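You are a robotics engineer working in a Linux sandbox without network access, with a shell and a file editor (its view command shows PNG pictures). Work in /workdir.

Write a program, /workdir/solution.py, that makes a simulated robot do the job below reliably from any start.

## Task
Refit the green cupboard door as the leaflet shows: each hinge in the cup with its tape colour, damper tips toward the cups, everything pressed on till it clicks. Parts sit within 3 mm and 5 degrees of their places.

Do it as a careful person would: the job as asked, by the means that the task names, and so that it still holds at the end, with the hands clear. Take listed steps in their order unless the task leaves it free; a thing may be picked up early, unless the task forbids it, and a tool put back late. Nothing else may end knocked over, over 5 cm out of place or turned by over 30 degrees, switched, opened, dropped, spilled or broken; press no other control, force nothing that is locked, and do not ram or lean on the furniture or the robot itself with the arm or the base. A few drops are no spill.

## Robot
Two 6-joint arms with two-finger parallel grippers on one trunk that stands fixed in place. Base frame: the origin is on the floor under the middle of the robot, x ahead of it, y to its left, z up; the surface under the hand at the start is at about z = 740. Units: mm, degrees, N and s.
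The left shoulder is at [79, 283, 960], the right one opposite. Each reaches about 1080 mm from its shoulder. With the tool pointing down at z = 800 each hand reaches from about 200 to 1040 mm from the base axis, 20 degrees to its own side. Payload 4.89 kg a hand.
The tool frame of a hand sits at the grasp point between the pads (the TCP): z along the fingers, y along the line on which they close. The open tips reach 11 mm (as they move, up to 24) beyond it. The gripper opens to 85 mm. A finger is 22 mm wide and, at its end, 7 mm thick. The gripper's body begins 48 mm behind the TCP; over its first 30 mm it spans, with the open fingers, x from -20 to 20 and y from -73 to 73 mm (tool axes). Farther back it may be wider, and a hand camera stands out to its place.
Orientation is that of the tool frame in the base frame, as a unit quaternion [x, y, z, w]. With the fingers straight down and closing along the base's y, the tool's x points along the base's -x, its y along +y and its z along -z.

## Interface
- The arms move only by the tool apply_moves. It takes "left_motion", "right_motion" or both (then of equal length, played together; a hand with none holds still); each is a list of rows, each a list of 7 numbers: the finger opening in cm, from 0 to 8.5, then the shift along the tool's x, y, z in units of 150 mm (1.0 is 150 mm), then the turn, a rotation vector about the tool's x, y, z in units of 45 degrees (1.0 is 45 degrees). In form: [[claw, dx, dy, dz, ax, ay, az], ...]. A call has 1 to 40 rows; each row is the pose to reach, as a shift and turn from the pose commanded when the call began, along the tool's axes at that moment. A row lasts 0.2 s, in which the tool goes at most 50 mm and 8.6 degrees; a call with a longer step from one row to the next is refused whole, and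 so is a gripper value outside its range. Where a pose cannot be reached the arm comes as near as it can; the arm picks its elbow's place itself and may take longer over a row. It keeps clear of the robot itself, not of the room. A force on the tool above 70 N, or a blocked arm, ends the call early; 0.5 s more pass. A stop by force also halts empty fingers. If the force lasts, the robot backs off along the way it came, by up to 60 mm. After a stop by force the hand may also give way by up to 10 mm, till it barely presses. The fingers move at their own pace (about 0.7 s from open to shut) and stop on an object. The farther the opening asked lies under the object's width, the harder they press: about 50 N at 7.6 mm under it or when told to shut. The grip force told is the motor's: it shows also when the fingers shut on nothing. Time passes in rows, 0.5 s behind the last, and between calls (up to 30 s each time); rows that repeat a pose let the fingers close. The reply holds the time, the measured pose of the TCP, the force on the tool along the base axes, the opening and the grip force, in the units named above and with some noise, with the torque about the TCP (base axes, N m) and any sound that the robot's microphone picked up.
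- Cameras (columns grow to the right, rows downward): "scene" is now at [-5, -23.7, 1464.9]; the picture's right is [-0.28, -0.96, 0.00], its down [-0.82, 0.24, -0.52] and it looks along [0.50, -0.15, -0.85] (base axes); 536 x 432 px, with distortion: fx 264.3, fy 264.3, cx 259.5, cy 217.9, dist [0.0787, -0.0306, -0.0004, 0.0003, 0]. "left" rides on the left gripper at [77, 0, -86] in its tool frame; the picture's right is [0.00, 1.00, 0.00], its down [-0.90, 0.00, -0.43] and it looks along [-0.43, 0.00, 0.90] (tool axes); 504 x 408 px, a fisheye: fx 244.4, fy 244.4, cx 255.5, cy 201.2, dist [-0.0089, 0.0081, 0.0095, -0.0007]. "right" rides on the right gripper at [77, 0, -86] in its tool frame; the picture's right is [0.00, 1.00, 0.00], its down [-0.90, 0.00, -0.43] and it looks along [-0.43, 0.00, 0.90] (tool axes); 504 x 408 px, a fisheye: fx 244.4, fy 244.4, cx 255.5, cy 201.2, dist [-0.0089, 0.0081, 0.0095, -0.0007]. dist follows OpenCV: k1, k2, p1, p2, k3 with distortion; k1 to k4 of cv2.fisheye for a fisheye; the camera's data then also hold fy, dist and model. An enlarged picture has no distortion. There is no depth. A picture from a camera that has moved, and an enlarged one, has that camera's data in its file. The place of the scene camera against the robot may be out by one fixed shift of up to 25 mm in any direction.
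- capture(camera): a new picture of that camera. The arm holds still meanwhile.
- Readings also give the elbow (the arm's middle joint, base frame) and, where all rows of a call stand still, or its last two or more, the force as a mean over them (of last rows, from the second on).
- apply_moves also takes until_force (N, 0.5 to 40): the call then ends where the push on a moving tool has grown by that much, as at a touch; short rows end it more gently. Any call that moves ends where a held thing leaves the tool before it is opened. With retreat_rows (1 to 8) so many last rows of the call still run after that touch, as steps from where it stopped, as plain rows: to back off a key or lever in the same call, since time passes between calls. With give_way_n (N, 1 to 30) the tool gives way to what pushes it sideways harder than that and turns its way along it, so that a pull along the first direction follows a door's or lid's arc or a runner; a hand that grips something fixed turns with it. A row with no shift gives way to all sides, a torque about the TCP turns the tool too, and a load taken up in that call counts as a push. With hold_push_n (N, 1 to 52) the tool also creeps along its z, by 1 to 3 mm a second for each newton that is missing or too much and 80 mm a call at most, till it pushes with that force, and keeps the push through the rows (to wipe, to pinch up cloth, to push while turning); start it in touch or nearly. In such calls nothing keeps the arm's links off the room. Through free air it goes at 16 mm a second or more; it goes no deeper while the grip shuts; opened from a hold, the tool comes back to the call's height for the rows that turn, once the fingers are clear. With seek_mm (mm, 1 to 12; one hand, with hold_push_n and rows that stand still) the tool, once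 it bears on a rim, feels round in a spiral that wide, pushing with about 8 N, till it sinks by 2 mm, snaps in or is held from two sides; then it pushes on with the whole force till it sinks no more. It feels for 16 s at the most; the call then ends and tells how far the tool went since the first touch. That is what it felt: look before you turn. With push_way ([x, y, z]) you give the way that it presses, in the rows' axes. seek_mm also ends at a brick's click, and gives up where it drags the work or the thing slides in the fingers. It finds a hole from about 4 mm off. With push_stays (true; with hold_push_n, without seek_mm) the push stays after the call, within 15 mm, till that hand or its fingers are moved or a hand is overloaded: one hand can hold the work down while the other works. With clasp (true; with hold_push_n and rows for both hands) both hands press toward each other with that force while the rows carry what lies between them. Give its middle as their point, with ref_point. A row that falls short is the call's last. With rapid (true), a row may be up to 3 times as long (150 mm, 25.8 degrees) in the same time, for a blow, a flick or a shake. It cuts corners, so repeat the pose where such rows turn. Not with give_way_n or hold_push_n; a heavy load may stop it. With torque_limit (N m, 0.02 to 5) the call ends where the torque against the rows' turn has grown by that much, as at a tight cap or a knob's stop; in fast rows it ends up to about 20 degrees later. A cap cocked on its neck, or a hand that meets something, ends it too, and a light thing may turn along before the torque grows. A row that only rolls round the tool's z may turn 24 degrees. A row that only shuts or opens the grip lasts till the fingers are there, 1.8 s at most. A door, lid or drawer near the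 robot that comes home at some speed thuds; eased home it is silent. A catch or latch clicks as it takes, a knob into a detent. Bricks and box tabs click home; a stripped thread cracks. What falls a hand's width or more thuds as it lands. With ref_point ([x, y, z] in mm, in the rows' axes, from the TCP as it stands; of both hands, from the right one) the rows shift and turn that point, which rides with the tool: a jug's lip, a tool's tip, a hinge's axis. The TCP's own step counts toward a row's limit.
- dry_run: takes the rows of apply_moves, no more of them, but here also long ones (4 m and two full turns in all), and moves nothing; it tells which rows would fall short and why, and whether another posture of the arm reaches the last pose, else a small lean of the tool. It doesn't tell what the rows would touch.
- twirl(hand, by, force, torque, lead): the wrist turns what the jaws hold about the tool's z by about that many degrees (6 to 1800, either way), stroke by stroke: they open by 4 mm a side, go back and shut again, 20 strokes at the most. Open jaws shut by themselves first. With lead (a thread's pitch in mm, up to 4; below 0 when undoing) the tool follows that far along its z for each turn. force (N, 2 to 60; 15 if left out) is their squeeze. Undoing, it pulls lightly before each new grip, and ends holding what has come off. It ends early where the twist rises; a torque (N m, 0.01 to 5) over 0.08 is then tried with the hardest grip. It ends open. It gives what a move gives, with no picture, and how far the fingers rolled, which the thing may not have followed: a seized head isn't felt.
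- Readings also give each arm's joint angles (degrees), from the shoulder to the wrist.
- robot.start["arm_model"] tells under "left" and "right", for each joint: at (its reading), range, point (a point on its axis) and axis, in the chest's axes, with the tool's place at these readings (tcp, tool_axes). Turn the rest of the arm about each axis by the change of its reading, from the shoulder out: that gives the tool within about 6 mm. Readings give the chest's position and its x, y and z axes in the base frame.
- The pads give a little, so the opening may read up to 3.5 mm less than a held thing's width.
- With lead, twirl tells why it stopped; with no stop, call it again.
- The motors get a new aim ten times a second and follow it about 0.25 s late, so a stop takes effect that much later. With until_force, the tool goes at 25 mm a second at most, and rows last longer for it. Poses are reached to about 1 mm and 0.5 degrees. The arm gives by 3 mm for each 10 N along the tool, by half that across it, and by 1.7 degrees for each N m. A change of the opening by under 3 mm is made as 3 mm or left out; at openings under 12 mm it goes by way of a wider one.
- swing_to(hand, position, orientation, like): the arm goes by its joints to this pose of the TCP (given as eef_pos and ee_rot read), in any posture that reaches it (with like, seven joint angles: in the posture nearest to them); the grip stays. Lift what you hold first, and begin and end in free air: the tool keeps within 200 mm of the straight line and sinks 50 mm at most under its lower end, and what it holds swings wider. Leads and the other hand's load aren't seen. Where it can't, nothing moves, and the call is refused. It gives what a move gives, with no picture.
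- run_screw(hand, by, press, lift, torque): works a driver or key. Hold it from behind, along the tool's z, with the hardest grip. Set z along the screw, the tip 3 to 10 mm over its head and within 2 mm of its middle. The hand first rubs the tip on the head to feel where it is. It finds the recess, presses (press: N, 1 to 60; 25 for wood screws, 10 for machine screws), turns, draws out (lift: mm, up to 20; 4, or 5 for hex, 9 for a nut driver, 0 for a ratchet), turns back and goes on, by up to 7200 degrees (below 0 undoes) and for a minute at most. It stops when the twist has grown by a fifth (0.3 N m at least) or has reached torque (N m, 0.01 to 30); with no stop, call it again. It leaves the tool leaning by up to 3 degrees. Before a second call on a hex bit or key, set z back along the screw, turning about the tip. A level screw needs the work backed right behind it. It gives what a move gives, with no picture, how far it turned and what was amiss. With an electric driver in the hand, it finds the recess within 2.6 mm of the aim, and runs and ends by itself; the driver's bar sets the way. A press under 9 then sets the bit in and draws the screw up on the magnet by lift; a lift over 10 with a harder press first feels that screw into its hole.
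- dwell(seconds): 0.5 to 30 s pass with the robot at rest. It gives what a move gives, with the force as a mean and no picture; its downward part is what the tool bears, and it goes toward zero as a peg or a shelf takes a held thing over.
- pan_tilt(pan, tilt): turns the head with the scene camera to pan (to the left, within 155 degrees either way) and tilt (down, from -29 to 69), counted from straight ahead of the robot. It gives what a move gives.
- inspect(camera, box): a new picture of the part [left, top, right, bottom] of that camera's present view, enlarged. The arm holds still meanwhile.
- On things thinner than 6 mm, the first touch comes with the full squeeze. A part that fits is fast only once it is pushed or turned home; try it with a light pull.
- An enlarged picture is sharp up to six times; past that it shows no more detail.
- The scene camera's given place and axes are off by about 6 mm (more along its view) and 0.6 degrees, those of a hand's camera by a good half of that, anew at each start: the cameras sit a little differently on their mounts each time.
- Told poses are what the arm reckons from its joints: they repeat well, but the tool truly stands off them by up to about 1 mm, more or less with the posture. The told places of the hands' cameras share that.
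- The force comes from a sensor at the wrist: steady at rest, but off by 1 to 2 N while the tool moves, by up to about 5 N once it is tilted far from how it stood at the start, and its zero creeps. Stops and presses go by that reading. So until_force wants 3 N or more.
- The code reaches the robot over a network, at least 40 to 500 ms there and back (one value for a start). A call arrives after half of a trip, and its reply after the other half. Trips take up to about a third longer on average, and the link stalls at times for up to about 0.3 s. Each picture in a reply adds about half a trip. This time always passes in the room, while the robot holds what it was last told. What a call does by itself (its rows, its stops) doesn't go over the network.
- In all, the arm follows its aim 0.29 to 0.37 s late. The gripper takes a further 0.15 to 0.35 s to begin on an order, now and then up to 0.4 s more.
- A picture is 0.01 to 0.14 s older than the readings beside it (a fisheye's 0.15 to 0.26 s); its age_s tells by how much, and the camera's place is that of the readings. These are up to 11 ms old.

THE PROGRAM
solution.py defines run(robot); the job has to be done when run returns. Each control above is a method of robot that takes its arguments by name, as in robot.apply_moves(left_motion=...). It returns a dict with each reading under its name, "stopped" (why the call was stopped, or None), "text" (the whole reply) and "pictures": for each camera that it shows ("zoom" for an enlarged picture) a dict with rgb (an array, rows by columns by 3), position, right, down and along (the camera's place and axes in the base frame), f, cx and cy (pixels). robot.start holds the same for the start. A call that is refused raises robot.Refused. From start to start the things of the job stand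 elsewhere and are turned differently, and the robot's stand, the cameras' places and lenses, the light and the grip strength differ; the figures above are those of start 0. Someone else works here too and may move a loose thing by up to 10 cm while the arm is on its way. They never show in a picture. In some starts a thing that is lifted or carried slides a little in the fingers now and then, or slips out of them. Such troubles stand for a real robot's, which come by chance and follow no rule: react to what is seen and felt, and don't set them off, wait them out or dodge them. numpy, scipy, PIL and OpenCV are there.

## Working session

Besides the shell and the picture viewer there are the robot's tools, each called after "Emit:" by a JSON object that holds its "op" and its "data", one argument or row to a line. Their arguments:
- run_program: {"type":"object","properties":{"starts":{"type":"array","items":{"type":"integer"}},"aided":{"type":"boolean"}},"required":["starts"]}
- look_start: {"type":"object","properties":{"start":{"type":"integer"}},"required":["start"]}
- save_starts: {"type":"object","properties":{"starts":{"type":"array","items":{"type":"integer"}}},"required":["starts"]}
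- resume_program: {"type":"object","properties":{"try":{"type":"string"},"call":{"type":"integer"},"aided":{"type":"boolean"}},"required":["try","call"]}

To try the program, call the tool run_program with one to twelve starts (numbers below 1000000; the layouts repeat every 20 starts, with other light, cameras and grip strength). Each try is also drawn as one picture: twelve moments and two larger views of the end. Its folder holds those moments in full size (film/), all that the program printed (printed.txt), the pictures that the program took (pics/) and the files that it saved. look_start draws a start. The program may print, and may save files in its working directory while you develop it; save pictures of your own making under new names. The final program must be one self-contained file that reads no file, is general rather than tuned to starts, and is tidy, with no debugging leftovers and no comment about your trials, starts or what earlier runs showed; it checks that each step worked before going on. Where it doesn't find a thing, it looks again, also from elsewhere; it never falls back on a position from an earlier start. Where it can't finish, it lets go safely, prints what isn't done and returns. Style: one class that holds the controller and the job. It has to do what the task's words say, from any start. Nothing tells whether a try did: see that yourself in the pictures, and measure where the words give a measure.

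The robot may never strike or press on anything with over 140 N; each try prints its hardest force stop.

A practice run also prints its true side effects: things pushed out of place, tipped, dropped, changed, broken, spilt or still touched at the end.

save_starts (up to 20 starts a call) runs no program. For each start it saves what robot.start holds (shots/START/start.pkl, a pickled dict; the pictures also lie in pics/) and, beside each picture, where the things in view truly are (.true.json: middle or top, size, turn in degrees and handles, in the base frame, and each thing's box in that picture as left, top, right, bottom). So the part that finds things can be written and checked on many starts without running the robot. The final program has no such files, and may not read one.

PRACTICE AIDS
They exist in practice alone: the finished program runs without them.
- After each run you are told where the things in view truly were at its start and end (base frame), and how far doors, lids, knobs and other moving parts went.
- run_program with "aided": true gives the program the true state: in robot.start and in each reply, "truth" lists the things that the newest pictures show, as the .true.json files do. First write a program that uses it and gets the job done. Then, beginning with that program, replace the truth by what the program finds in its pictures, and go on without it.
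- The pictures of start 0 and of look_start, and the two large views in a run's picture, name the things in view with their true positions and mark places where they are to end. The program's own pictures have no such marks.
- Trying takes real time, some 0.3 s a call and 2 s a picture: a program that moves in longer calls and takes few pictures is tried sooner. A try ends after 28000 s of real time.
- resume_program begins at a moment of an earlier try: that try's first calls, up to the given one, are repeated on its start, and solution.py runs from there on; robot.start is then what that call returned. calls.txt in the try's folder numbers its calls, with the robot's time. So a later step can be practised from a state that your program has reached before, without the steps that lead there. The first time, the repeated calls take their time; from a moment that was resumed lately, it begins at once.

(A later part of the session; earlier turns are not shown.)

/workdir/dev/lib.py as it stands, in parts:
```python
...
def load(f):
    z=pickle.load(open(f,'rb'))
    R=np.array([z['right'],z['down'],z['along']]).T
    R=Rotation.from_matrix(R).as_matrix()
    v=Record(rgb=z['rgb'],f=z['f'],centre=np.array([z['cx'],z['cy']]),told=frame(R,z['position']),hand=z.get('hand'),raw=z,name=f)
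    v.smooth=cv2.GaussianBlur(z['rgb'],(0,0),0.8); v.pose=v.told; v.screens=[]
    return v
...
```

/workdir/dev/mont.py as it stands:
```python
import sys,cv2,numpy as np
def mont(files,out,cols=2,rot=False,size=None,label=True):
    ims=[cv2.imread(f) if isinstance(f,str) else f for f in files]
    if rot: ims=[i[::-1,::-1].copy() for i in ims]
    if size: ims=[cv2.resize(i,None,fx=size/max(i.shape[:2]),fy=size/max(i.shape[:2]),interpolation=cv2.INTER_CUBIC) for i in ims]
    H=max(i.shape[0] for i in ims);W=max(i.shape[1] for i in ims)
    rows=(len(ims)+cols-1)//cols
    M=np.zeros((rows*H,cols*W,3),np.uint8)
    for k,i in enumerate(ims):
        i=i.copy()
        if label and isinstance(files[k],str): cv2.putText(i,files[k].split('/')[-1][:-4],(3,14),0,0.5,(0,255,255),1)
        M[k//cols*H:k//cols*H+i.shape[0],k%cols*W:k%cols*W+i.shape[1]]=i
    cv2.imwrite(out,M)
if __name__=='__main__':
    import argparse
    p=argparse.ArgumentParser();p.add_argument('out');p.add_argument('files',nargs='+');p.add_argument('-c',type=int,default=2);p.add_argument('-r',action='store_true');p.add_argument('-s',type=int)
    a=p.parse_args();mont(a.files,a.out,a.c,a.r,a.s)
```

```bash
cd /workdir; cat dev/g1.py
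```

```text
# ---------------------------------------------------------------- solids and their edges

def edge_rows(points, tangent, first, second, radius=0.0, side=0.0):
    """Edge samples: point, tangent, the two face normals, rounding radius, side of a cylinder."""
    columns = [np.broadcast_to(c, points.shape) for c in (points, tangent, first, second)]
    return np.column_stack(columns + [np.full(len(points), radius), np.full(len(points), side)])


def between(a, b, spacing):
    count = max(1, int(np.linalg.norm(np.subtract(b, a)) / spacing + 0.37))
    return np.asarray(a, float) + np.outer((np.arange(count) + 0.5) / count, np.subtract(b, a))


def box(xs, ys, zs, rounding=0.0, spacing=2.0):
    low, high = np.sort(np.array([xs, ys, zs], float), axis=1).T
    middle, half = (low + high) / 2, (high - low) / 2
    inner, rows = half - rounding, []
    for k in range(3):
        along, first, second = np.roll(np.eye(3), -k, axis=0)
        for a, b in itertools.product((-1, 1), repeat=2):
            centre = middle + (a * first + b * second) * inner
            points = between(centre - along * inner, centre + along * inner, spacing)
            rows.append(edge_rows(points, along, a * first, b * second, rounding))
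    planes = np.column_stack([np.vstack([np.eye(3), -np.eye(3)]), np.r_[high, -low] - 0.2 * rounding])
    return Record(edges=np.vstack(rows), planes=planes, middle=middle, half=half)


def circle(centre, axis, radius, spacing):
    count = max(10, int(2 * np.pi * radius / spacing + 0.37))
    angles = np.arange(count) * 2 * np.pi / count
    first = np.roll(axis, 1)
    outward = np.outer(np.cos(angles), first) + np.outer(np.sin(angles), np.cross(axis, first))
    return np.asarray(centre, float) + radius * outward, outward


def lathe(origin, axis, profile, spacing=2.0):
    """A convex round solid; profile lists (place along the axis, radius) in rising order."""
    origin, profile = np.asarray(origin, float), np.asarray(profile, float)
    slopes = unit(np.diff(profile, axis=0)[:, ::-1] * [-1, 1])
    normals, rows = np.vstack([[-1, 0], slopes, [1, 0]]), []
    for k, (place, radius) in enumerate(profile):
        points, outward = circle(origin + place * axis, axis, radius, spacing)
        first, second = (n[0] * axis + n[1] * outward for n in normals[k:k + 2])
        rows.append(edge_rows(points, np.cross(axis, outward), first, second))
        if k and radius == profile[k - 1, 1]:
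            points = between(origin + profile[k - 1, 0] * axis, origin + place * axis, spacing)
            rows += [edge_rows(points, axis, axis, axis, radius, side) for side in (-1, 1)]
    radius, (low, high) = profile[:, 1].max(), profile[[0, -1], 0]
    walls = np.vstack([circle(origin, axis, 1, 0.5)[1], axis, -axis])
    planes = np.column_stack([walls, walls @ origin + np.r_[[0.97 * radius] * (len(walls) - 2), high, -low]])
    return Record(edges=np.vstack(rows), planes=planes, middle=origin + axis * (low + high) / 2,
                  half=radius * (1 - axis) + axis * (high - low) / 2)


def disc(centre, radius, spacing=2.0):
    """The rim of a hole or spot on a face that looks along z."""
    points, outward = circle(centre, Z, radius, spacing)
    return edge_rows(points, np.cross(Z, outward), Z, Z)


def shape(solids, marks=()):
    """Convex solids and flat marks, put together."""
    edges = [s.edges for s in solids] + list(marks)
    middles, halves = np.array([s.middle for s in solids]), np.array([s.half for s in solids])
    signs = np.array(list(itertools.product((-1, 1), repeat=3)))
    corners = (middles[:, None] + halves[:, None] * signs).reshape(-1, 3)
    return Record(edges=np.vstack(edges), owner=np.repeat(np.arange(len(edges)), [len(e) for e in edges]),
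                  planes=np.vstack([s.planes for s in solids]),
                  firsts=np.cumsum([0] + [len(s.planes) for s in solids[:-1]]),
                  middles=middles, halves=halves, corners=corners,
                  centre=(corners.min(0) + corners.max(0)) / 2, size=np.ptp(corners, axis=0))


def ray_hits(body, points, eye):
    """For each point and solid: does the solid lie between the point and the eye?"""
    rays = eye - points
    points = points + 0.15 * unit(rays)
    room, rate = body.planes[:, 3] - points @ body.planes[:, :3].T, rays @ body.planes[:, :3].T
    cross = room / np.where(np.abs(rate) < 1e-9, 1e-9, rate)
    enter = np.maximum.reduceat(np.where(rate <= -1e-9, cross, 0), body.firsts, axis=1)
    leave = np.minimum.reduceat(np.where(rate > -1e-9, cross, 1), body.firsts, axis=1)
    return np.maximum(enter, 0) < leave


def edge_points(rows, eye):
    """Where the edge samples appear from the eye, which of them face it, and which are creases."""
    points, tangent, first, second = rows[:, 0:3], rows[:, 3:6], rows[:, 6:9], rows[:, 9:12]
    radius, side = rows[:, 12], rows[:, 13]
    sight = eye - points
    facing = (first * sight).sum(1) > 0, (second * sight).sum(1) > 0
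    crease = facing[0] & facing[1] & (side == 0)
    across, middle = unit(np.cross(tangent, sight)), unit(first + second)
    across *= np.where(side == 0, np.sign((across * middle).sum(1)), side)[:, None]
    points = points + radius[:, None] * np.where(crease[:, None], middle, across)
    return points, facing[0] | facing[1] | (side != 0), crease & (radius > 0)


def visible_edges(body, eye, screens=()):
    """Index, place and softness of the edge samples seen from the eye (in the body's frame)."""
    points, facing, soft = edge_points(body.edges, eye)
    index = np.flatnonzero(facing)
    hits = ray_hits(body, points[index], eye)
    index = index[~(hits & (body.owner[index, None] != np.arange(hits.shape[1]))).any(1)]
    for other, to_other in screens:
        index = index[~ray_hits(other, carry(to_other, points[index]), carry(to_other, eye)).any(1)]
    return index, points[index], soft[index]


# ---------------------------------------------------------------- pictures

def project(view, points):
    """Pixels of points that are given in the camera's frame."""
    return view.f * points[..., :2] / np.maximum(points[..., 2:], 1.0) + view.centre


def in_picture(view, pixels, margin=0):
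    height, width = view.rgb.shape[:2]
    return ((pixels >= margin) & (pixels <= np.array([width, height]) - 1 - margin)).all(-1)


def sample(image, pixels):
    pixels = pixels.astype(np.float32)
    return cv2.remap(image, pixels[..., 0], pixels[..., 1], cv2.INTER_LINEAR, borderMode=cv2.BORDER_REPLICATE)


def match_edges(view, body, to_camera, reach, screens=()):
    """Looks for each visible model edge in the picture, up to `reach` mm to either side."""
    eye = inverse(to_camera)[:3, 3]
    index, points, soft = visible_edges(body, eye, screens)
    pixels = project(view, carry(to_camera, points))
    heading = project(view, carry(to_camera, points + 0.1 * body.edges[index, 3:6])) - pixels
    scale = view.f / np.linalg.norm(points - eye, axis=1)
    keep = in_picture(view, pixels, 3) & (np.linalg.norm(heading, axis=1) > 0.02 * scale)
    if keep.sum() < 4:
        return None
    index, points, soft, pixels, scale = index[keep], points[keep], soft[keep], pixels[keep], scale[keep].mean()
    tangent = unit(heading[keep])
    normal = tangent[:, ::-1] * [1, -1]
    span = max(reach * scale, 1.6)
    stride = max(0.6, span / 20)
    steps = np.arange(-int(span / stride) - 3, int(span / stride) + 4) * stride
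    line = pixels[:, None] + steps[:, None] * normal[:, None]
    image = view.smooth if stride < 1.2 else cv2.GaussianBlur(view.smooth, (0, 0), 0.6 * stride)
    profile = sum(sample(image, line + k * tangent[:, None]).astype(np.float32) for k in (-1.5, 0, 1.5)) / 3
    slope = np.linalg.norm(profile[:, 2:] - profile[:, :-2], axis=2) / (2 * min(stride, 1.0))
    contrast = (slope / (profile[:, 1:-1].mean(2) + 45))[:, 1:-1]
    before, here, after = slope[:, :-2], slope[:, 1:-1], slope[:, 2:]
    strength = np.where((here >= before) & (here > after), contrast ** 2 / (contrast ** 2 + 0.035 ** 2), 0)
    steps = steps[2:-2]
    best = np.argmax(strength * np.exp(-0.7 * (steps / span) ** 2), axis=1)
    pick = lambda a: a[np.arange(len(best)), best]
    bend = np.minimum(pick(before) - 2 * pick(here) + pick(after), -1e-6)
    offset = steps[best] + stride * np.clip(0.5 * (pick(before) - pick(after)) / bend, -0.5, 0.5)
    return Record(view=view, index=index, points=points, soft=soft, normal=normal, scale=scale,
                  found=pixels + offset[:, None] * normal, strength=pick(strength), miss=offset / scale,
                  weight=pick(strength) * np.where(soft, 0.15, 1.0))


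def misses(match, to_camera):
    """How far, in mm, the model's edge points lie from the edges found for them."""
    pixels = project(match.view, carry(to_camera, match.points))
    return ((pixels - match.found) * match.normal).sum(1) / match.scale


def robust_step(residuals, size, weight, width, stiffness):
    """One reweighted Gauss-Newton solution of residuals(step) = 0; returns it with its normal matrix."""
    base = residuals(np.zeros(size))
    slopes = np.column_stack([(residuals(1e-4 * e) - base) / 1e-4 for e in np.eye(size)])
    step = np.zeros(size)
    for spread in (2.5 * width, 1.5 * width, width, width):
        w = weight / (1 + ((base + slopes @ step) / spread) ** 2) ** 2
        normal = slopes.T @ (slopes * w[:, None]) + stiffness[0]
        step = np.linalg.solve(normal, stiffness[1] - slopes.T @ (w * base))
    return step, normal


def screens_for(others, pose):
    return [(body, inverse(place) @ pose) for body, place in others]


def refine(body, pose, views, reaches, others=(), trust=(0.01, 0.01)):
    """Fits the pose of a body to the edges in the views; trust (per mm, per degree) holds it to the guess."""
    guess, pivot = pose, shift(body.centre)
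    stiffness = np.diag(np.repeat([trust[0], trust[1] * 57.3], 3) ** 2)
    for reach in reaches:
        matches = [match_edges(v, body, inverse(v.pose) @ pose, reach, screens_for([*others, *v.screens], pose))
                   for v in views]
        matches = [m for m in matches if m]
        if not matches:
            break
        before = [inverse(m.view.pose) @ pose @ pivot for m in matches]

        def residuals(step):
            change = twist(step) @ inverse(pivot)
            return np.concatenate([misses(m, b @ change) for m, b in zip(matches, before)])

        pull = stiffness @ untwist(inverse(pose @ pivot) @ guess @ pivot)
        step, _ = robust_step(residuals, 6, np.concatenate([m.weight for m in matches]),
                              max(0.15, reach / 3), (stiffness, pull))
        pose = pose @ pivot @ twist(step) @ inverse(pivot)
    return pose


def agreement(body, pose, views, tolerance, others=()):
    """The share of the body's visible edges that the views show within the tolerance, and their number."""
    total = count = 0.0
    for view in views:
        match = match_edges(view, body, inverse(view.pose) @ pose, 2 * tolerance,
                            screens_for([*others, *view.screens], pose))
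        if match:
            weight = np.where(match.soft, 0.5, 1.0)
            allowed = tolerance + 0.4 * match.soft
            total += weight @ (match.strength * np.exp(-0.5 * (match.miss / allowed) ** 2))
            count += weight.sum()
    return total / max(count, 1.0), count
```

```bash
cd /workdir; cat dev/x0.py; cat dev/e4.py; cat dev/lib.py
```

```text
import pickle, time
LENS = frame(np.array([[0,1,0],[-0.9028,0,-0.43],[-0.43,0,0.9028]]).T,(77,0,-86))
class Exp:
    def __init__(s, robot):
        s.robot=robot; s.reply=robot.start
        s.arm={h:arm_geometry(robot.start,h) for h in HANDS}
        s.opening={h:85. for h in HANDS}
        s.lens=robot.start['pictures']; s.log=[]
    def tool(s,h): return frame(Rotation.from_quat(s.reply[h+'_ee_rot']).as_matrix(),s.reply[h+'_eef_pos'])
    def path(s,h,a,b,step=40.,astep=7.):
        ra,rb=solve_arm(s.arm[h],[a,b])[0][:,5]
        n=int(np.ceil(max(np.linalg.norm(b[:3,3]-a[:3,3])/step,1e-6)))
        while True:
            t=np.arange(1,n+1)/n
            ax=np.cross(a[:3,2],b[:3,2]); ang=angle_between(a[:3,2],b[:3,2])
            P=np.array([frame((turn(unit(ax),ang*k)@a)[:3,:3],a[:3,3]+(b[:3,3]-a[:3,3])*k) for k in t])
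            r=solve_arm(s.arm[h],P)[0][:,5]
            P=np.array([p@turn(Z,-s.arm[h].side*(ra+(rb-ra)*k-q)) for p,k,q in zip(P,t,r)])
            worst=max(apart(p,q)[1] for p,q in zip([a,*P[:-1]],P))
            if worst<=astep: return list(P)
            n=int(np.ceil(n*worst/astep*1.02))
    def follow(s,h,P,hold=0,**kw):
        P=list(P)+[P[-1]]*hold
        while P:
            inv=inverse(s.tool(h)); rows=[]
            while P and len(rows)<40:
                v=untwist(inv@P[0])
                if rows and np.linalg.norm(v[3:])>2.9: break
                rows.append([s.opening[h]/10,*(v[:3]/150),*(np.degrees(v[3:])/45)]); P.pop(0)
            s.reply=s.robot.apply_moves(**{h+'_motion':np.round(rows,5).tolist()},**kw)
            if s.reply['stopped']: print('STOP',s.reply['stopped']); break
        return s.reply
    def go(s,h,T,hold=0,step=40.,**kw):
        m=solve_arm(s.arm[h],T)[1][0]
        if m<0: print('unreachable',h,np.round(T[:3,3]),m); return None
        return s.follow(h,s.path(h,s.tool(h),T,step),hold,**kw)
    def grip(s,h,w,hold=2):
        s.opening[h]=w; return s.follow(h,[s.tool(h)],hold)
    def view(s,target,dist,R):
        T=R.copy(); T[:3,3]=0; C=T@LENS
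        T[:3,3]=np.array(target)-C[:3,2]*dist-C[:3,3]; return T
    def zoom(s,h,P,half,name):
        c=s.lens[h]; q=carry(inverse(s.tool(h)@LENS),P)
        r=np.hypot(q[0],q[1])+1e-9; th=np.arctan2(r,q[2]); k=c['dist']
        td=th*(1+k[0]*th**2+k[1]*th**4+k[2]*th**6+k[3]*th**8)
        uv=np.array([c['cx'],c['cy']])+c['f']*td*q[:2]/r
        w=max(20,half/np.linalg.norm(q)*244)
        box=[int(max(0,uv[0]-w)),int(max(0,uv[1]-w)),int(min(503,uv[0]+w)),int(min(407,uv[1]+w))]
        r=s.robot.inspect(camera=h,box=box)
        z=dict(r['pictures']['zoom']); z['tool']={k:s.tool(k) for k in HANDS}; z['hand']=h; z['gap']={k:s.reply[k+'_finger_gap'] for k in HANDS}; z['box']=box; z['keys']=list(r)
        pickle.dump(z,open(name+'.pkl','wb'))
        return z
    def truth(s,name,near=None):
        L=[t for t in s.robot.start['truth'] if t['name']==name]
        if near is not None: L.sort(key=lambda t:np.linalg.norm(np.array(t['centre'][:2])-near[:2]))
        return np.array(L[0]['centre'])
def run(robot):
    e=Exp(robot); t0=time.time()
    things=list(robot.start['truth'])
    robot.pan_tilt(pan=-10,tilt=58)
    r=robot.capture(camera='scene'); things+=r['truth']
    D=[np.array(t['centre']) for t in things if t['name']=='green cupboard door'][0]+[0,0,10]
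    park={'left':shift(380,600,1100)@DOWN,'right':shift(380,-640,1100)@DOWN}
    def eye(E,pitches=(0,10,20,30,40)):
        for p in pitches:
            T=turn(Y,-p)@DOWN; T[:3,3]=E-T[:3,:3]@LENS[:3,3]
            if solve_arm(e.arm[h],T)[1][0]>3: return T
    ys=[440,195,-50,-295,-540]
    for h,sg in(('left',1),('right',-1)):
        o='right' if h=='left' else 'left'
        e.go(o,park[o])
        cup=D+[87,sg*105,0]
        for k,(P,yaw,pit,d) in enumerate([(cup,0,25,190),(cup,0,-10,170),(cup,90,0,170),(cup,-90,0,170),(D+[-88,sg*150,0],0,5,170),(cup-[0,sg*210,0],0,5,170)]):
            if e.go(h,e.view(P,d,turn(Z,yaw)@turn(Y,pit)@DOWN),hold=1): e.zoom(h,P,42,'cal_%s_%d'%(h,k))
        p=e.tool(h); p[2,3]=1060; e.go(h,p)
        for row,x in enumerate((-90,190)):
            for j in ([0,1,2] if h=='left' else [2,3,4])[::1-2*row]:
                T=eye(D+[-90 if row==0 else 110,ys[j],390])
                if T is None: print('no station',h,row,j); continue
                e.go(h,T,hold=1)
                for i in (j-1,j):
                    if i in((0,1) if h=='left' else (2,3)): e.zoom(h,D+[x,(ys[i]+ys[i+1])/2,-25],145,'sur_%d_%d_%d'%(row,i,j))
        parts={(t['name'],tuple(t['centre'])):t for t in things if t['name'].split()[-1] in('hinge','cover','damper','buffer')}
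        for n,t in enumerate(sorted(parts.values(),key=lambda t:(t['name'],t['centre']))):
            c=np.array(t['centre'])
            if (c[1]>D[1])!=(h=='left'): continue
            half={'hinge':78,'flange cover':48}.get(t['name'],78 if 'hinge'==t['name'][-5:] else 34)
            ya=np.degrees(np.arctan2(c[1]-e.arm[h].base[1],c[0]-60))
            yaws=[-110,0,110] if n%2 else [110,0,-110]
            for k,yaw in enumerate(yaws):
                T=shift(c+[0,0,140 if half>60 else 100 if half>40 else 85])@turn(Z,ya+yaw)@DOWN
                if e.go(h,T,hold=1): e.zoom(h,c,half,'part_%d_%d'%(n,k))
    pickle.dump((D,sorted(parts.values(),key=lambda t:(t['name'],t['centre'])),things),open('truth.pkl','wb'))
    print('real s',time.time()-t0)
import pickle,glob,sys,json,time,os
sys.path.insert(0,'/workdir/dev')
from mont import mont
np.set_printoptions(precision=2,suppress=True,linewidth=170)
def load(f):
    z=pickle.load(open(f,'rb'))
    R=np.array([z['right'],z['down'],z['along']]).T
    R=Rotation.from_matrix(R).as_matrix()
    v=Record(rgb=z['rgb'],f=z['f'],centre=np.array([z['cx'],z['cy']]),told=frame(R,z['position']),hand=z.get('hand'),raw=z,name=f)
    v.smooth=cv2.GaussianBlur(z['rgb'],(0,0),0.8); v.pose=v.told; v.screens=[]
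    return v
def draw(v,items,scale=1.0,gain=True):
    im=v.rgb[:,:,::-1].copy()
    if gain: im=(255*(im/255.)**0.7).astype(np.uint8)
    im=cv2.resize(im,None,fx=scale,fy=scale,interpolation=cv2.INTER_CUBIC)
    for body,pose in items:
        T=inverse(v.pose)@pose
        i,p,soft=visible_edges(body,inverse(T)[:3,3])
        for q,s in zip((project(v,carry(T,p))+.5)*scale-.5,soft):
            if abs(q).max()<5000: cv2.circle(im,(int(q[0]*16),int(q[1]*16)),16,(0,255,255) if s else (0,0,255),-1,cv2.LINE_AA,4)
    return im
def deg(T): return untwist(T)*[1,1,1,57.296,57.296,57.296]
def backproject(v,uv,z):
    d=v.pose[:3,:3]@np.r_[(np.array(uv)-v.centre)/v.f,1]; return v.pose[:3,3]+d*(z-v.pose[2,3])/d[2]
def fit_general(build,x0,views,place,reaches,width=None,prior=None,verbose=False,soft=0.15):
    """build(x)->shape (or list), place(x,view)->model-to-camera"""
    x=np.array(x0,float); n=len(x)
    for reach in reaches:
        body=build(x)
        M=[(v,match_edges(v,body,place(x,v),reach,getattr(v,'screens',()))) for v in views]; M=[(v,m) for v,m in M if m]
        def res(d):
            b=build(x+d); out=[]
            for v,m in M:
                T=place(x+d,v); p=edge_points(b.edges[m.index],inverse(T)[:3,3])[0]
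                out.append(((project(v,carry(T,p))-m.found)*m.normal).sum(1)/m.scale)
            return np.concatenate(out)
        w=np.concatenate([m.strength*np.where(m.soft,soft,1) for v,m in M])
        K=np.diag(prior if prior is not None else np.full(n,1e-3))
        d,N=robust_step(res,n,w,width or max(0.12,reach/3),(K,-K@(x-x0)))
        r=res(0*d); x=x+d
    return x,M,r,N
def _door():
    marks=[]
    for s in(1,-1):
        marks+=[disc((87.5,s*105,0),17.75),disc((78,s*105+23.5,0),4.47,1.5),disc((78,s*105-23.5,0),4.47,1.5),disc((-88,s*150,0),3.47,1.3)]
    return shape([box((-110,110),(-180,180),(-19,0),0,6)],marks)
def dataset(run):
    run=glob.glob(f'/workdir/runs/*_start{run}/truth.pkl')[0][:-10] if isinstance(run,int) else run
    D,parts,things=pickle.load(open(run+'/truth.pkl','rb'))
    if not os.path.exists(run+'/calib.pk'):
        C={};B=_door()
        for h in HANDS:
            V=[load(f) for f in sorted(glob.glob(f'{run}/cal_{h}_*.pkl'))]
            place=lambda x,v: inverse(v.told@twist(x[6:12]))@shift(D)@twist(x[:6]*[1,1,1,0,0,1])
            x,M,r,N=fit_general(lambda x:B,np.zeros(12),V,place,[8,6,4,3,2,1,.6,.4],width=None)
            C[h]=(shift(-x[:3]),twist(x[6:])); print(run,h,x*([1,1,1,57.3,57.3,57.3]*2),np.median(abs(r)).round(3))
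        pickle.dump(C,open(run+'/calib.pk','wb'))
    C=pickle.load(open(run+'/calib.pk','rb'))
    def views(pat):
        V=[load(f) for f in sorted(glob.glob(f'{run}/{pat}.pkl'))]
        for v in V: v.pose=C[v.hand][0]@v.told@C[v.hand][1]
        return V
    return Record(D=D,parts=parts,things=things,views=views,run=run,C=C)
def ortho(v,centre,z,half,res,yaw=0):
    g=np.arange(-half[0],half[0],1/res),np.arange(-half[1],half[1],1/res)
    P=np.stack([*np.meshgrid(*g),np.zeros((len(g[1]),len(g[0])))],-1)*[1,-1,1]
    P=carry(shift(centre[0],centre[1],z)@turn(Z,yaw),P)
    px=project(v,carry(inverse(v.pose),P)); im=sample(v.rgb,px); im[~in_picture(v,px)]=0; return im
def grid(im,half,res,step=10,org=(0,0)):
    im=im[:,:,::-1].copy(); im=(255*(im/255.)**0.75).astype(np.uint8); ov=im.copy()
    for a in range(-1000,1000,step):
        u=int((a-org[0]+half[0])*res); w=int((half[1]-(a-org[1]))*res)
        if 0<=u<im.shape[1]: cv2.line(ov,(u,0),(u,im.shape[0]),(255,0,255),1); cv2.putText(im,str(a),(u+1,10),0,0.33,(0,0,255),1)
        if 0<=w<im.shape[0]: cv2.line(ov,(0,w),(im.shape[1],w),(255,0,255),1); cv2.putText(im,str(a),(0,w-1),0,0.33,(0,0,255),1)
    return cv2.addWeighted(im,.7,ov,.3,0)
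def geometry(build,d0,inst,reaches=(1.5,1,.7,.5,.4),prior=0.5,soft=0.15):
    """inst: list of (pose, views). Fits dims (dict) and poses."""
    keys=list(d0); n=len(keys); V=[]
    for k,(p,vs) in enumerate(inst):
        for v in vs:
            v=Record(**vars(v)); v.k=k; v.j=len(V); v.screens=[]; V.append(v)
    o=n+6*len(inst); cache={}
    def bld(x):
        key=x[:n].tobytes()
        if key not in cache: cache[key]=build(Record(**dict(zip(keys,x[:n]))))
        return cache[key]
    place=lambda x,v: shift(x[o+2*v.j],x[o+2*v.j+1],0)@inverse(v.pose)@inst[v.k][0]@twist(x[n+6*v.k:n+6*v.k+6])
    x0=np.r_[list(d0.values()),np.zeros(6*len(inst)+2*len(V))]
    x,M,r,N=fit_general(bld,x0,V,place,reaches,prior=np.r_[[prior]*n,[1e-3]*(6*len(inst)),[1.]*(2*len(V))],soft=soft)
    sd=np.sqrt(np.diag(np.linalg.inv(N)))*0.15
    print(', '.join('%s=%.2f(%.2f)'%(k,a,s) for k,a,s in zip(keys,x,sd)),'med',np.median(abs(r)).round(3))
    return dict(zip(keys,x[:n])),[p@twist(x[n+6*k:n+6*k+6]) for k,(p,vs) in enumerate(inst)]
def old(pat):
    V=[load(f) for f in sorted(glob.glob(f'/workdir/runs/004_start0/{pat}.pkl'))]
    C={'left':(shift(.3,.11,-.32),twist([-.73,0,6.71,*np.radians([-.17,-.1,-.13])])),'right':(shift(-.2,-.52,.05),twist([3.18,-.03,-4.46,*np.radians([-.26,-.31,.26])]))}
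    for v in V: v.pose=C[v.hand][0]@v.told@C[v.hand][1]
    return V
def best_of(body,poses,V,reaches=(4,3,2,1.5,1,.6)):
    L=[refine(body,p,V,reaches) for p in poses]; s=[agreement(body,p,V,.3)[0] for p in L]
    return L[int(np.argmax(s))],max(s)
```

```bash
cd /workdir; cat dev/geo_hinge.py; cat dev/geo_rest.py; cat dev/mont.py; ls runs/007_start20 | head -100 | tr '\n' ' '; cat runs/007_start20/printed.txt | head -30
```

```text
for f in('g0','g1','lib'): exec(open(f'dev/{f}.py').read())
def hinge(d):
    S=[lathe((0,0,0),Z,[(-d.cd,d.cr),(d.ct,d.cr)]),box((d.f0,d.f1),(-d.fy,d.fy),(0,d.ft),0.3),
       box((d.a0,d.a1),(-d.ay,d.ay),(d.az0,d.az1),d.ar),box((d.k0,d.a0+3),(-d.ky,d.ky),(0,d.kz),1.2)]
    S+=[lathe((-9.5,s*d.dy,0),Z,[(-d.dd,d.dr),(0,d.dr)]) for s in(1,-1)]
    S+=[box((x-d.rw,x+d.rw),(-d.ry,d.ry),(d.az1-1,d.az1+d.rh),0.3) for x in(d.r0,d.r1,d.r2)]
    S+=[box((d.t0,d.t1),(-d.ay-.15,d.ay+.15),(d.az0-.15,d.az1+.15),d.ar)]
    return shape(S,[disc((x,0,d.az1),d.sr,1.5) for x in(d.s0,d.s1)])
d0=dict(cd=11.5,cr=17.3,ct=0.2,f0=-16.5,f1=-2.5,fy=31,ft=2,a0=10,a1=109.5,ay=8.8,az0=3.5,az1=19.5,ar=1.3,k0=4,ky=7,kz=12,dy=23.5,dd=9,dr=4,rw=.7,ry=8,rh=1.5,r0=19,r1=52,r2=83,t0=87,t1=105,sr=3.5,s0=60,s1=74)
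B=hinge(Record(**d0))
out=[]
for col in('blue','yellow'):
  inst=[]
  for s in(20,21,22,25):
    d=dataset(s)
    for n,p in enumerate(d.parts):
        if p['name'].startswith(col):
            V=d.views(f'part_{n}_*')
            if s==20: V+=old('bh_*') if col=='blue' else old('yh_[0-3]')
            P=[shift(p['centre'])@turn(Z,p['yaw']+90)@turn(a,p['tilt'])@shift(-B.centre) for a in(Y,unit([2,1,0]),unit([-2,1,0]))]
            P,sc=best_of(B,P,V); print(s,round(sc,2),end='; '); inst.append((P,V))
  dd,PP=geometry(hinge,d0,inst,(2.5,2,1.5,1,.7,.5,.4))
  V=inst[0][1]; out+=[draw(v,[(hinge(Record(**dd)),PP[0])],1.2) for v in (V[4],V[5],V[6])]
mont(out,'/tmp/a.png',3)
for f in('g0','g1','lib'): exec(open(f'dev/{f}.py').read())
def fc(d): return shape([box((-d.x,d.x),(-d.y,d.y),(d.z0,d.z1),d.r)]+[box((-d.lx,d.lx),(s*d.ly0,s*d.ly1),(0,d.z0),0.4) for s in(1,-1)])
def dm(d): return shape([box((-d.x,d.x),(-d.y,d.y),(d.z0,d.z1),d.r),lathe((0,0,d.tz),X,[(-d.t,d.tr-d.c),(-d.t+d.c,d.tr),(-d.x,d.tr)],1.5)]+[box((-d.lx,d.lx),(s*d.ly0,s*d.ly1),(0,d.z0),0.4) for s in(1,-1)])
def bu(d): return shape([lathe((0,0,0),Z,[(0,d.r),(d.h-d.ch,d.r),(d.h,d.r1)],1.2),lathe((0,0,0),Z,[(-d.s,d.s1),(-d.s+d.cs,d.sr),(0,d.sr)],1.2)])
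K={'flange cover':(fc,dict(x=11.5,y=35,z0=3,z1=11,r=1.5,lx=11,ly0=31.5,ly1=35),{20:{4:'fc2'}}),
 'arm cover':(fc,dict(x=13.5,y=12.5,z0=10,z1=13,r=1,lx=13.5,ly0=9.5,ly1=12.5),{}),
 'hinge damper':(dm,dict(x=14,y=12.5,z0=10,z1=24,r=1.5,lx=14,ly0=9.5,ly1=12.5,tz=17,t=26,tr=4,c=1),{}),
 'door buffer':(bu,dict(r=7,h=11,ch=2,r1=5,s=7,s1=2,cs=1.5,sr=3),{})}
oldv={(472,246):'fc2_*',(405,159):'ac2_*',(312,212):'dm2_*',(320,-555):'dm_*',(273,-169):'bu_[01]'}
out=[]
for name,(b,d0,_) in K.items():
  B=b(Record(**d0)); inst=[]
  for s in(20,21,22,25):
    d=dataset(s)
    for n,p in enumerate(d.parts):
        if p['name']==name:
            V=d.views(f'part_{n}_*')
            if len(V)<3: continue
            k=tuple(int(x) for x in p['centre'][:2])
            if k in oldv: V+=old(oldv[k])
            if name=='door buffer': P=[shift(p['centre'])@turn(Z,a)@turn(Y,90)@shift(-B.centre) for a in range(0,360,20)]
            else: P=[shift(p['centre'])@turn(Z,p['yaw']+90)@turn([np.cos(a),np.sin(a),0],p['tilt'])@shift(-B.centre) for a in (np.arange(8)*np.pi/4 if p['tilt'] else [0])]
            P,sc=best_of(B,P,V); print(s,round(sc,2),end='; ')
            if sc>.35: inst.append((P,V))
  print(name); dd,PP=geometry(b,d0,inst,(1.5,1,.7,.5,.4,.4))
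  V=inst[0][1]; out+=[draw(v,[(b(Record(**dd)),PP[0])],.8) for v in (V[0],V[-2],V[-1])]+[draw(inst[-1][1][1],[(b(Record(**dd)),PP[-1])],.8)]
mont(out,'/tmp/a.png',4)
def jig(d):
    S=[box((-110,110),(-180,180),(-19,0),0,6),box((d.r0,d.r1),(-d.ry,d.ry),(-31,d.rz),1,5)]
    for a in(1,-1):
        S+=[box((-d.sx,d.sx),(a*d.s0,a*d.s1),(-31,d.sz),1,3)]
        for b in(1,-1): S+=[box((b*d.c0,b*d.c1),(a*d.cy0,a*d.cy1),(-31,d.cz),1,3)]
    return shape(S)
inst=[(shift(dataset(s).D),dataset(s).views('sur_*')+dataset(s).views('cal_*')) for s in(20,25)]
geometry(jig,dict(r0=140,r1=170,ry=125,rz=3,sx=28,s0=181,s1=193,sz=-5,c0=111,c1=122,cy0=129,cy1=170,cz=-5),inst,(4,3,2,1.5,1),prior=.05)
def board(d): return shape([box((-d.x,d.x),(-d.y,d.y),(0,d.z),0,5),box((d.b0,d.b1),(-d.by,d.by),(10,d.bz),.8,3)],[disc((d.hx,0,d.z),d.hr)])
d0=dict(x=150,y=55,z=10,b0=105,b1=117,by=20,bz=25,hx=-122,hr=4); B=board(Record(**d0)); inst=[]
for s in(20,21,22,25):
    d=dataset(s); V=d.views('sur_*')
    for p in {tuple(t['centre']):t for t in d.things if t['name']=='fittings board'}.values():
        P=refine(B,shift(*p['centre'][:2],740)@turn(Z,p['yaw']+90),V,(3,2,1)); inst.append((P,[v for v in V if abs(v.pose[1,3]-P[1,3])<330]))
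geometry(board,d0,inst,(4,3,2,1.5,1),prior=.05)
import sys,cv2,numpy as np
def mont(files,out,cols=2,rot=False,size=None,label=True):
    ims=[cv2.imread(f) if isinstance(f,str) else f for f in files]
    if rot: ims=[i[::-1,::-1].copy() for i in ims]
    if size: ims=[cv2.resize(i,None,fx=size/max(i.shape[:2]),fy=size/max(i.shape[:2]),interpolation=cv2.INTER_CUBIC) for i in ims]
    H=max(i.shape[0] for i in ims);W=max(i.shape[1] for i in ims)
    rows=(len(ims)+cols-1)//cols
    M=np.zeros((rows*H,cols*W,3),np.uint8)
    for k,i in enumerate(ims):
        i=i.copy()
        if label and isinstance(files[k],str): cv2.putText(i,files[k].split('/')[-1][:-4],(3,14),0,0.5,(0,255,255),1)
        M[k//cols*H:k//cols*H+i.shape[0],k%cols*W:k%cols*W+i.shape[1]]=i
    cv2.imwrite(out,M)
if __name__=='__main__':
    import argparse
    p=argparse.ArgumentParser();p.add_argument('out');p.add_argument('files',nargs='+');p.add_argument('-c',type=int,default=2);p.add_argument('-r',action='store_true');p.add_argument('-s',type=int)
    a=p.parse_args();mont(a.files,a.out,a.c,a.r,a.s)
cal_left_0.pkl cal_left_1.pkl cal_left_2.pkl cal_left_3.pkl cal_left_4.pkl cal_left_5.pkl cal_right_0.pkl cal_right_1.pkl cal_right_2.pkl cal_right_3.pkl cal_right_4.pkl cal_right_5.pkl calib.pk calls.txt film film.png part_0_0.pkl part_0_1.pkl part_0_2.pkl part_1_0.pkl part_1_1.pkl part_1_2.pkl part_2_0.pkl part_2_1.pkl part_2_2.pkl part_3_0.pkl part_3_1.pkl part_3_2.pkl part_4_0.pkl part_4_1.pkl part_4_2.pkl part_5_0.pkl part_5_1.pkl part_5_2.pkl part_6_0.pkl part_6_1.pkl part_6_2.pkl part_7_0.pkl part_7_1.pkl part_7_2.pkl part_8_0.pkl part_8_1.pkl part_8_2.pkl part_9_0.pkl part_9_1.pkl part_9_2.pkl pics printed.txt solution.py sur_0_0_0.pkl sur_0_0_1.pkl sur_0_1_1.pkl sur_0_1_2.pkl sur_0_2_2.pkl sur_0_2_3.pkl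 sur_0_3_3.pkl sur_0_3_4.pkl sur_1_0_0.pkl sur_1_0_1.pkl sur_1_1_1.pkl sur_1_1_2.pkl sur_1_2_2.pkl sur_1_2_3.pkl sur_1_3_3.pkl sur_1_3_4.pkl truth.pkl real s 363.0509526729584
```

View /workdir/start0/pics/000_scene.png

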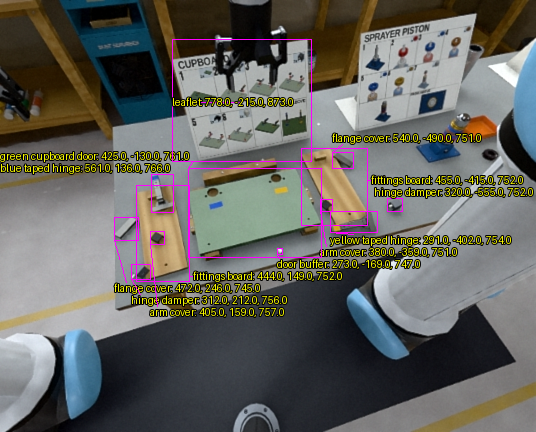

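```bash
cd /workdir; python3 -c "
import json
d=json.load(open('shots/0/pics/000_scene.true.json'))
for t in (d if isinstance(d,list) else d['things']): print(t)
"; ls shots/0 shots/0/pics; ls /tmp/*.png | head -50
```

```text
{'name': 'blue taped hinge', 'centre': [561.0, 136.0, 766.0], 'size': [62.0, 127.0, 32.0], 'yaw': -86.0, 'tilt': 0, 'foot_top_z': [750.0, 783.0], 'box': [151, 174, 173, 212]}
{'name': 'yellow taped hinge', 'centre': [291.0, -402.0, 754.0], 'size': [62.0, 129.0, 32.0], 'yaw': -3.0, 'tilt': 23, 'foot_top_z': [718.0, 790.0], 'box': [330, 211, 377, 232]}
{'name': 'flange cover', 'centre': [472.0, 246.0, 745.0], 'size': [70.0, 23.0, 11.0], 'yaw': 135.0, 'tilt': 0, 'foot_top_z': [740.0, 751.0], 'box': [114, 217, 138, 240]}
{'name': 'flange cover', 'centre': [540.0, -490.0, 751.0], 'size': [70.0, 23.0, 11.0], 'yaw': -143.0, 'tilt': 9, 'foot_top_z': [740.0, 761.0], 'box': [332, 152, 353, 168]}
{'name': 'hinge damper', 'centre': [312.0, 212.0, 756.0], 'size': [25.0, 40.0, 24.0], 'yaw': -137.0, 'tilt': 25, 'foot_top_z': [740.0, 772.0], 'box': [131, 264, 150, 279]}
{'name': 'hinge damper', 'centre': [320.0, -555.0, 752.0], 'size': [25.0, 40.0, 24.0], 'yaw': -171.0, 'tilt': 0, 'foot_top_z': [740.0, 764.0], 'box': [387, 198, 402, 211]}
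{'name': 'arm cover', 'centre': [405.0, 159.0, 757.0], 'size': [25.0, 27.0, 13.0], 'yaw': 137.0, 'tilt': 0, 'foot_top_z': [750.0, 763.0], 'box': [150, 231, 164, 244]}
{'name': 'arm cover', 'centre': [380.0, -359.0, 751.0], 'size': [25.0, 27.0, 13.0], 'yaw': 115.0, 'tilt': 25, 'foot_top_z': [740.0, 763.0], 'box': [320, 199, 332, 211]}
{'name': 'door buffer', 'centre': [273.0, -169.0, 747.0], 'size': [14.0, 14.0, 18.0], 'yaw': 25.0, 'tilt': 90, 'foot_top_z': [740.0, 754.0], 'box': [277, 248, 282, 254]}
{'name': 'door buffer', 'centre': [618.0, -220.0, 747.0], 'size': [14.0, 14.0, 18.0], 'yaw': -24.0, 'tilt': 90, 'foot_top_z': [740.0, 754.0]}
{'name': 'green cupboard door', 'centre': [425.0, -130.0, 761.0], 'size': [360.0, 220.0, 19.0], 'yaw': -90.0, 'tilt': 0, 'foot_top_z': [752.0, 771.0], 'box': [188, 168, 321, 257]}
{'name': 'leaflet', 'centre': [778.0, -215.0, 873.0], 'size': [420.0, 193.0, 265.0], 'yaw': -90.0, 'tilt': 0, 'foot_top_z': [740.0, 1005.0], 'box': [172, 39, 311, 161]}
{'name': 'fittings board', 'centre': [444.0, 149.0, 752.0], 'size': [110.0, 300.0, 25.0], 'yaw': -88.0, 'tilt': 0, 'foot_top_z': [740.0, 765.0], 'box': [136, 185, 189, 281]}
{'name': 'fittings board', 'centre': [455.0, -415.0, 752.0], 'size': [110.0, 300.0, 25.0], 'yaw': -90.0, 'tilt': 0, 'foot_top_z': [740.0, 765.0], 'box': [301, 148, 367, 225]}
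shots/0:
pics
start.pkl

shots/0/pics:
000_left.json
000_left.png
000_left.true.json
000_right.json
000_right.png
000_right.true.json
000_scene.json
000_scene.png
000_scene.true.json
/tmp/a.png
/tmp/b.png
/tmp/c.png
/tmp/l0.png
/tmp/l1.png
```

```bash
cd /workdir; ls runs/002_start1 runs/003_start0 runs/003_start0/pics runs/004_start0 | tr '\n' ' '; ls pics
```

```text
runs/002_start1: pics  runs/003_start0: calls.txt film film.png pics printed.txt solution.py  runs/003_start0/pics: 000_left.json 000_left.png 000_right.json 000_right.png 000_scene.json 000_scene.png 002_zoom.json 002_zoom.png 003_zoom.json 003_zoom.png 004_zoom.json 004_zoom.png 005_zoom.json 005_zoom.png 006_zoom.json 006_zoom.png 008_zoom.json 008_zoom.png 010_right.json 010_right.png 011_zoom.json 011_zoom.png 012_zoom.json 012_zoom.png 013_zoom.json 013_zoom.png 015_zoom.json 015_zoom.png  runs/004_start0: ac2_0.pkl ac2_0.png ac2_1.pkl ac2_1.png ac2_2.pkl ac2_2.png ac2_3.pkl ac2_3.png ac_0.pkl ac_0.png ac_1.pkl ac_1.png ac_2.pkl ac_2.png ac_3.pkl ac_3.png bh_0.pkl bh_0.png bh_1.pkl bh_1.png bh_2.pkl bh_2.png bh_3.pkl bh_3.png bh_4.pkl bh_4.png bh_5.pkl bh_5.png bu_0.pkl bu_0.png bu_1.pkl bu_1.png bu_2.pkl bu_2.png bu_3.pkl bu_3.png calls.txt cupy_0.pkl cupy_0.png cupy_1.pkl cupy_1.png cupy_2.pkl cupy_2.png cupy_3.pkl cupy_3.png dm2_0.pkl dm2_0.png dm2_1.pkl dm2_1.png dm2_2.pkl dm2_2.png dm2_3.pkl dm2_3.png dm_0.pkl dm_0.png dm_1.pkl dm_1.png dm_2.pkl dm_2.png dm_3.pkl dm_3.png fc2_0.pkl fc2_0.png fc2_1.pkl fc2_1.png fc2_2.pkl fc2_2.png fc2_3.pkl fc2_3.png fc_0.pkl fc_0.png fc_1.pkl fc_1.png fc_2.pkl fc_2.png fc_3.pkl fc_3.png film film.png leaf0.pkl leaf0.png leaf1.pkl leaf1.png leaf2.pkl leaf2.png leaf3.pkl leaf3.png leaf4.pkl leaf4.png leaf5.pkl leaf5.png pics printed.txt solution.py yh_0.pkl yh_0.png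 yh_1.pkl yh_1.png yh_2.pkl yh_2.png yh_3.pkl yh_3.png yh_4.pkl yh_4.png yh_5.pkl yh_5.png 
```

View /tmp/l0.png

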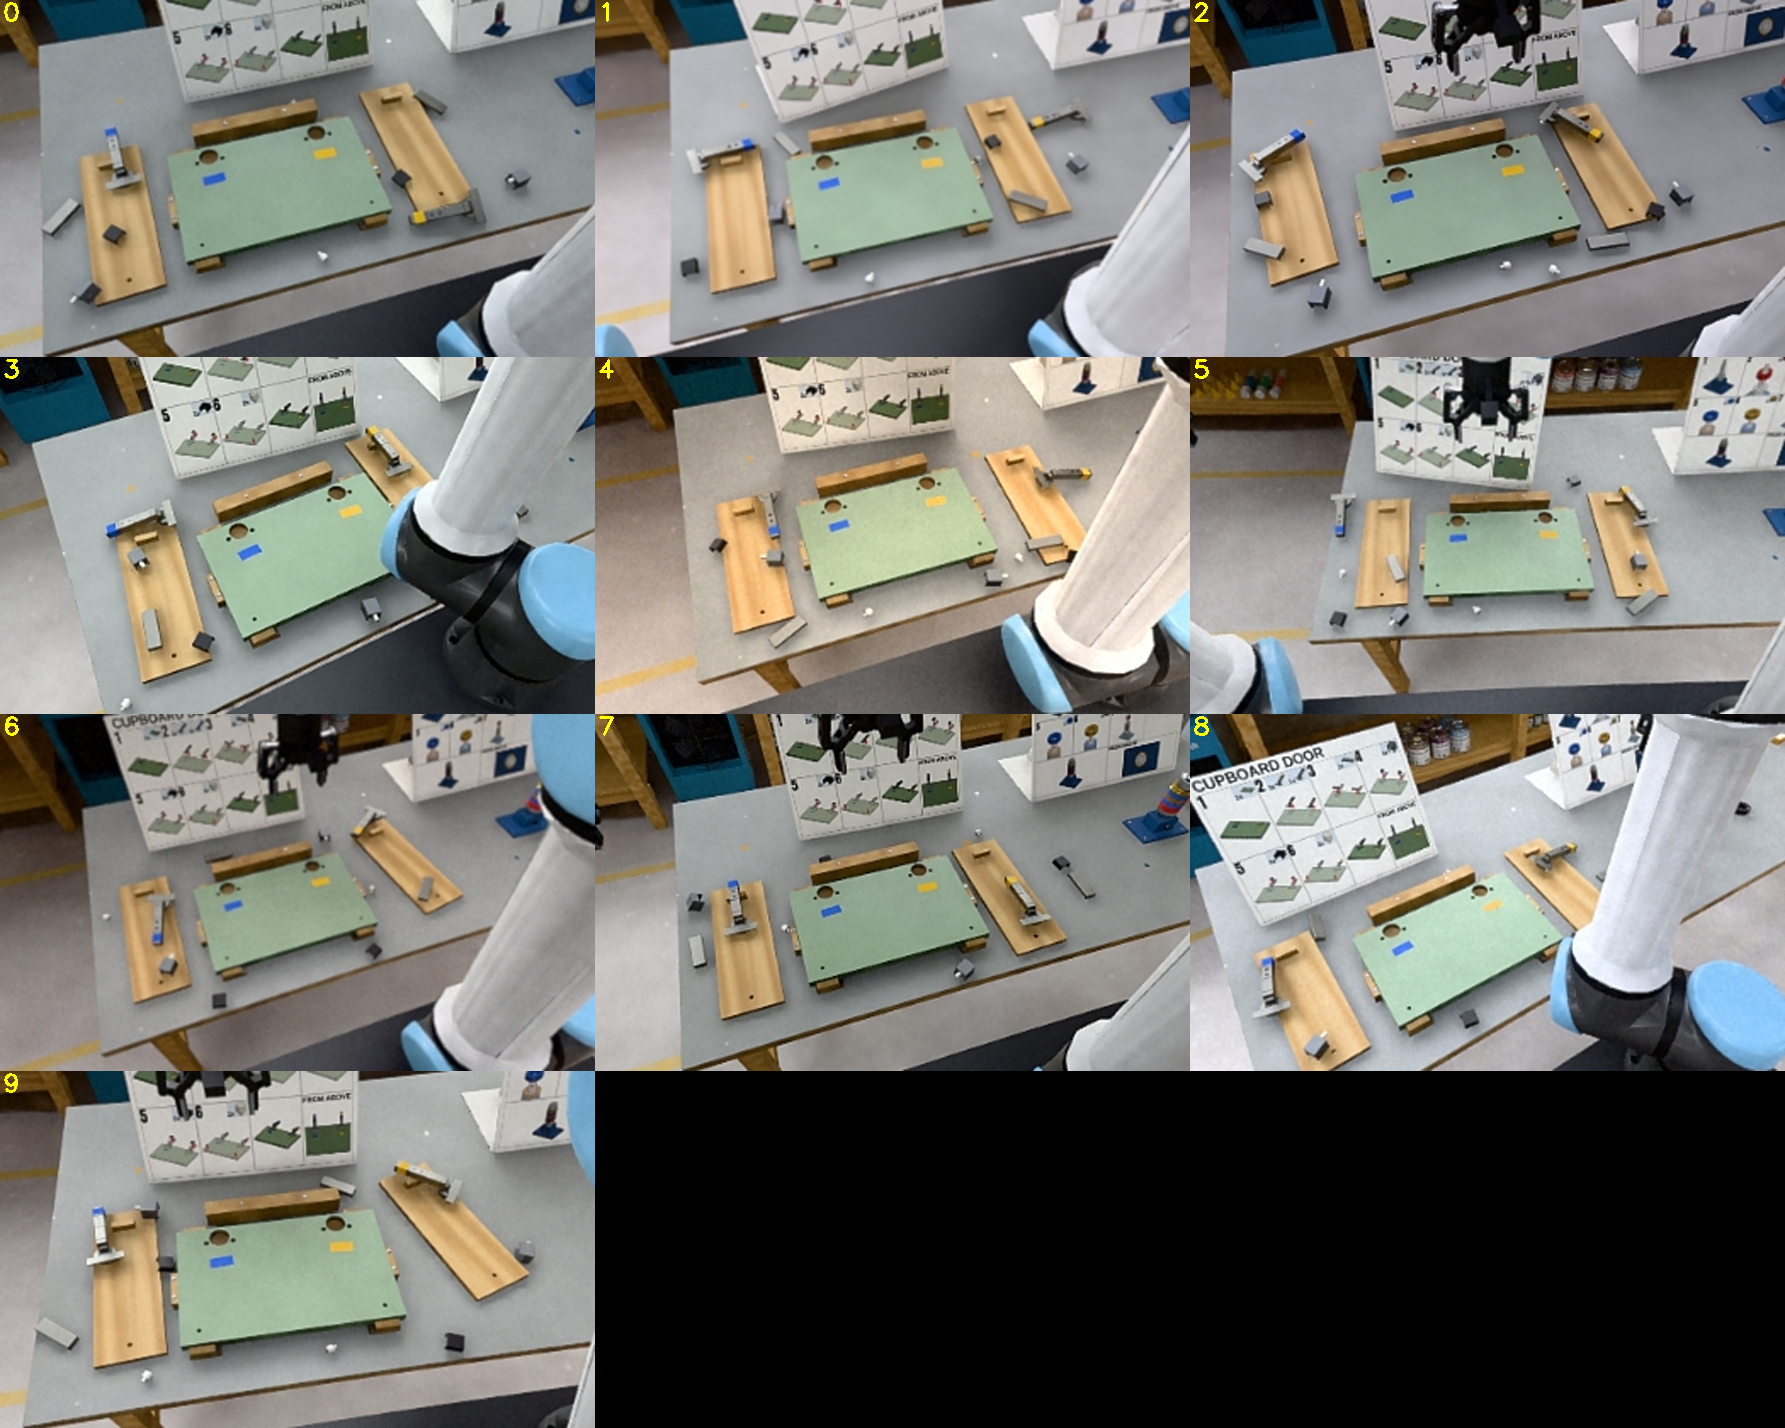

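```bash
cd /workdir; python3 dev/mont.py /tmp/a.png runs/004_start0/leaf{0,1,2,3,4,5}.png -c 3 -r; python3 dev/mont.py /tmp/b.png runs/004_start0/bh_{0,1,2,3}.png runs/004_start0/yh_{1,2}.png -c 3 -r
```

```text
(no output)
```

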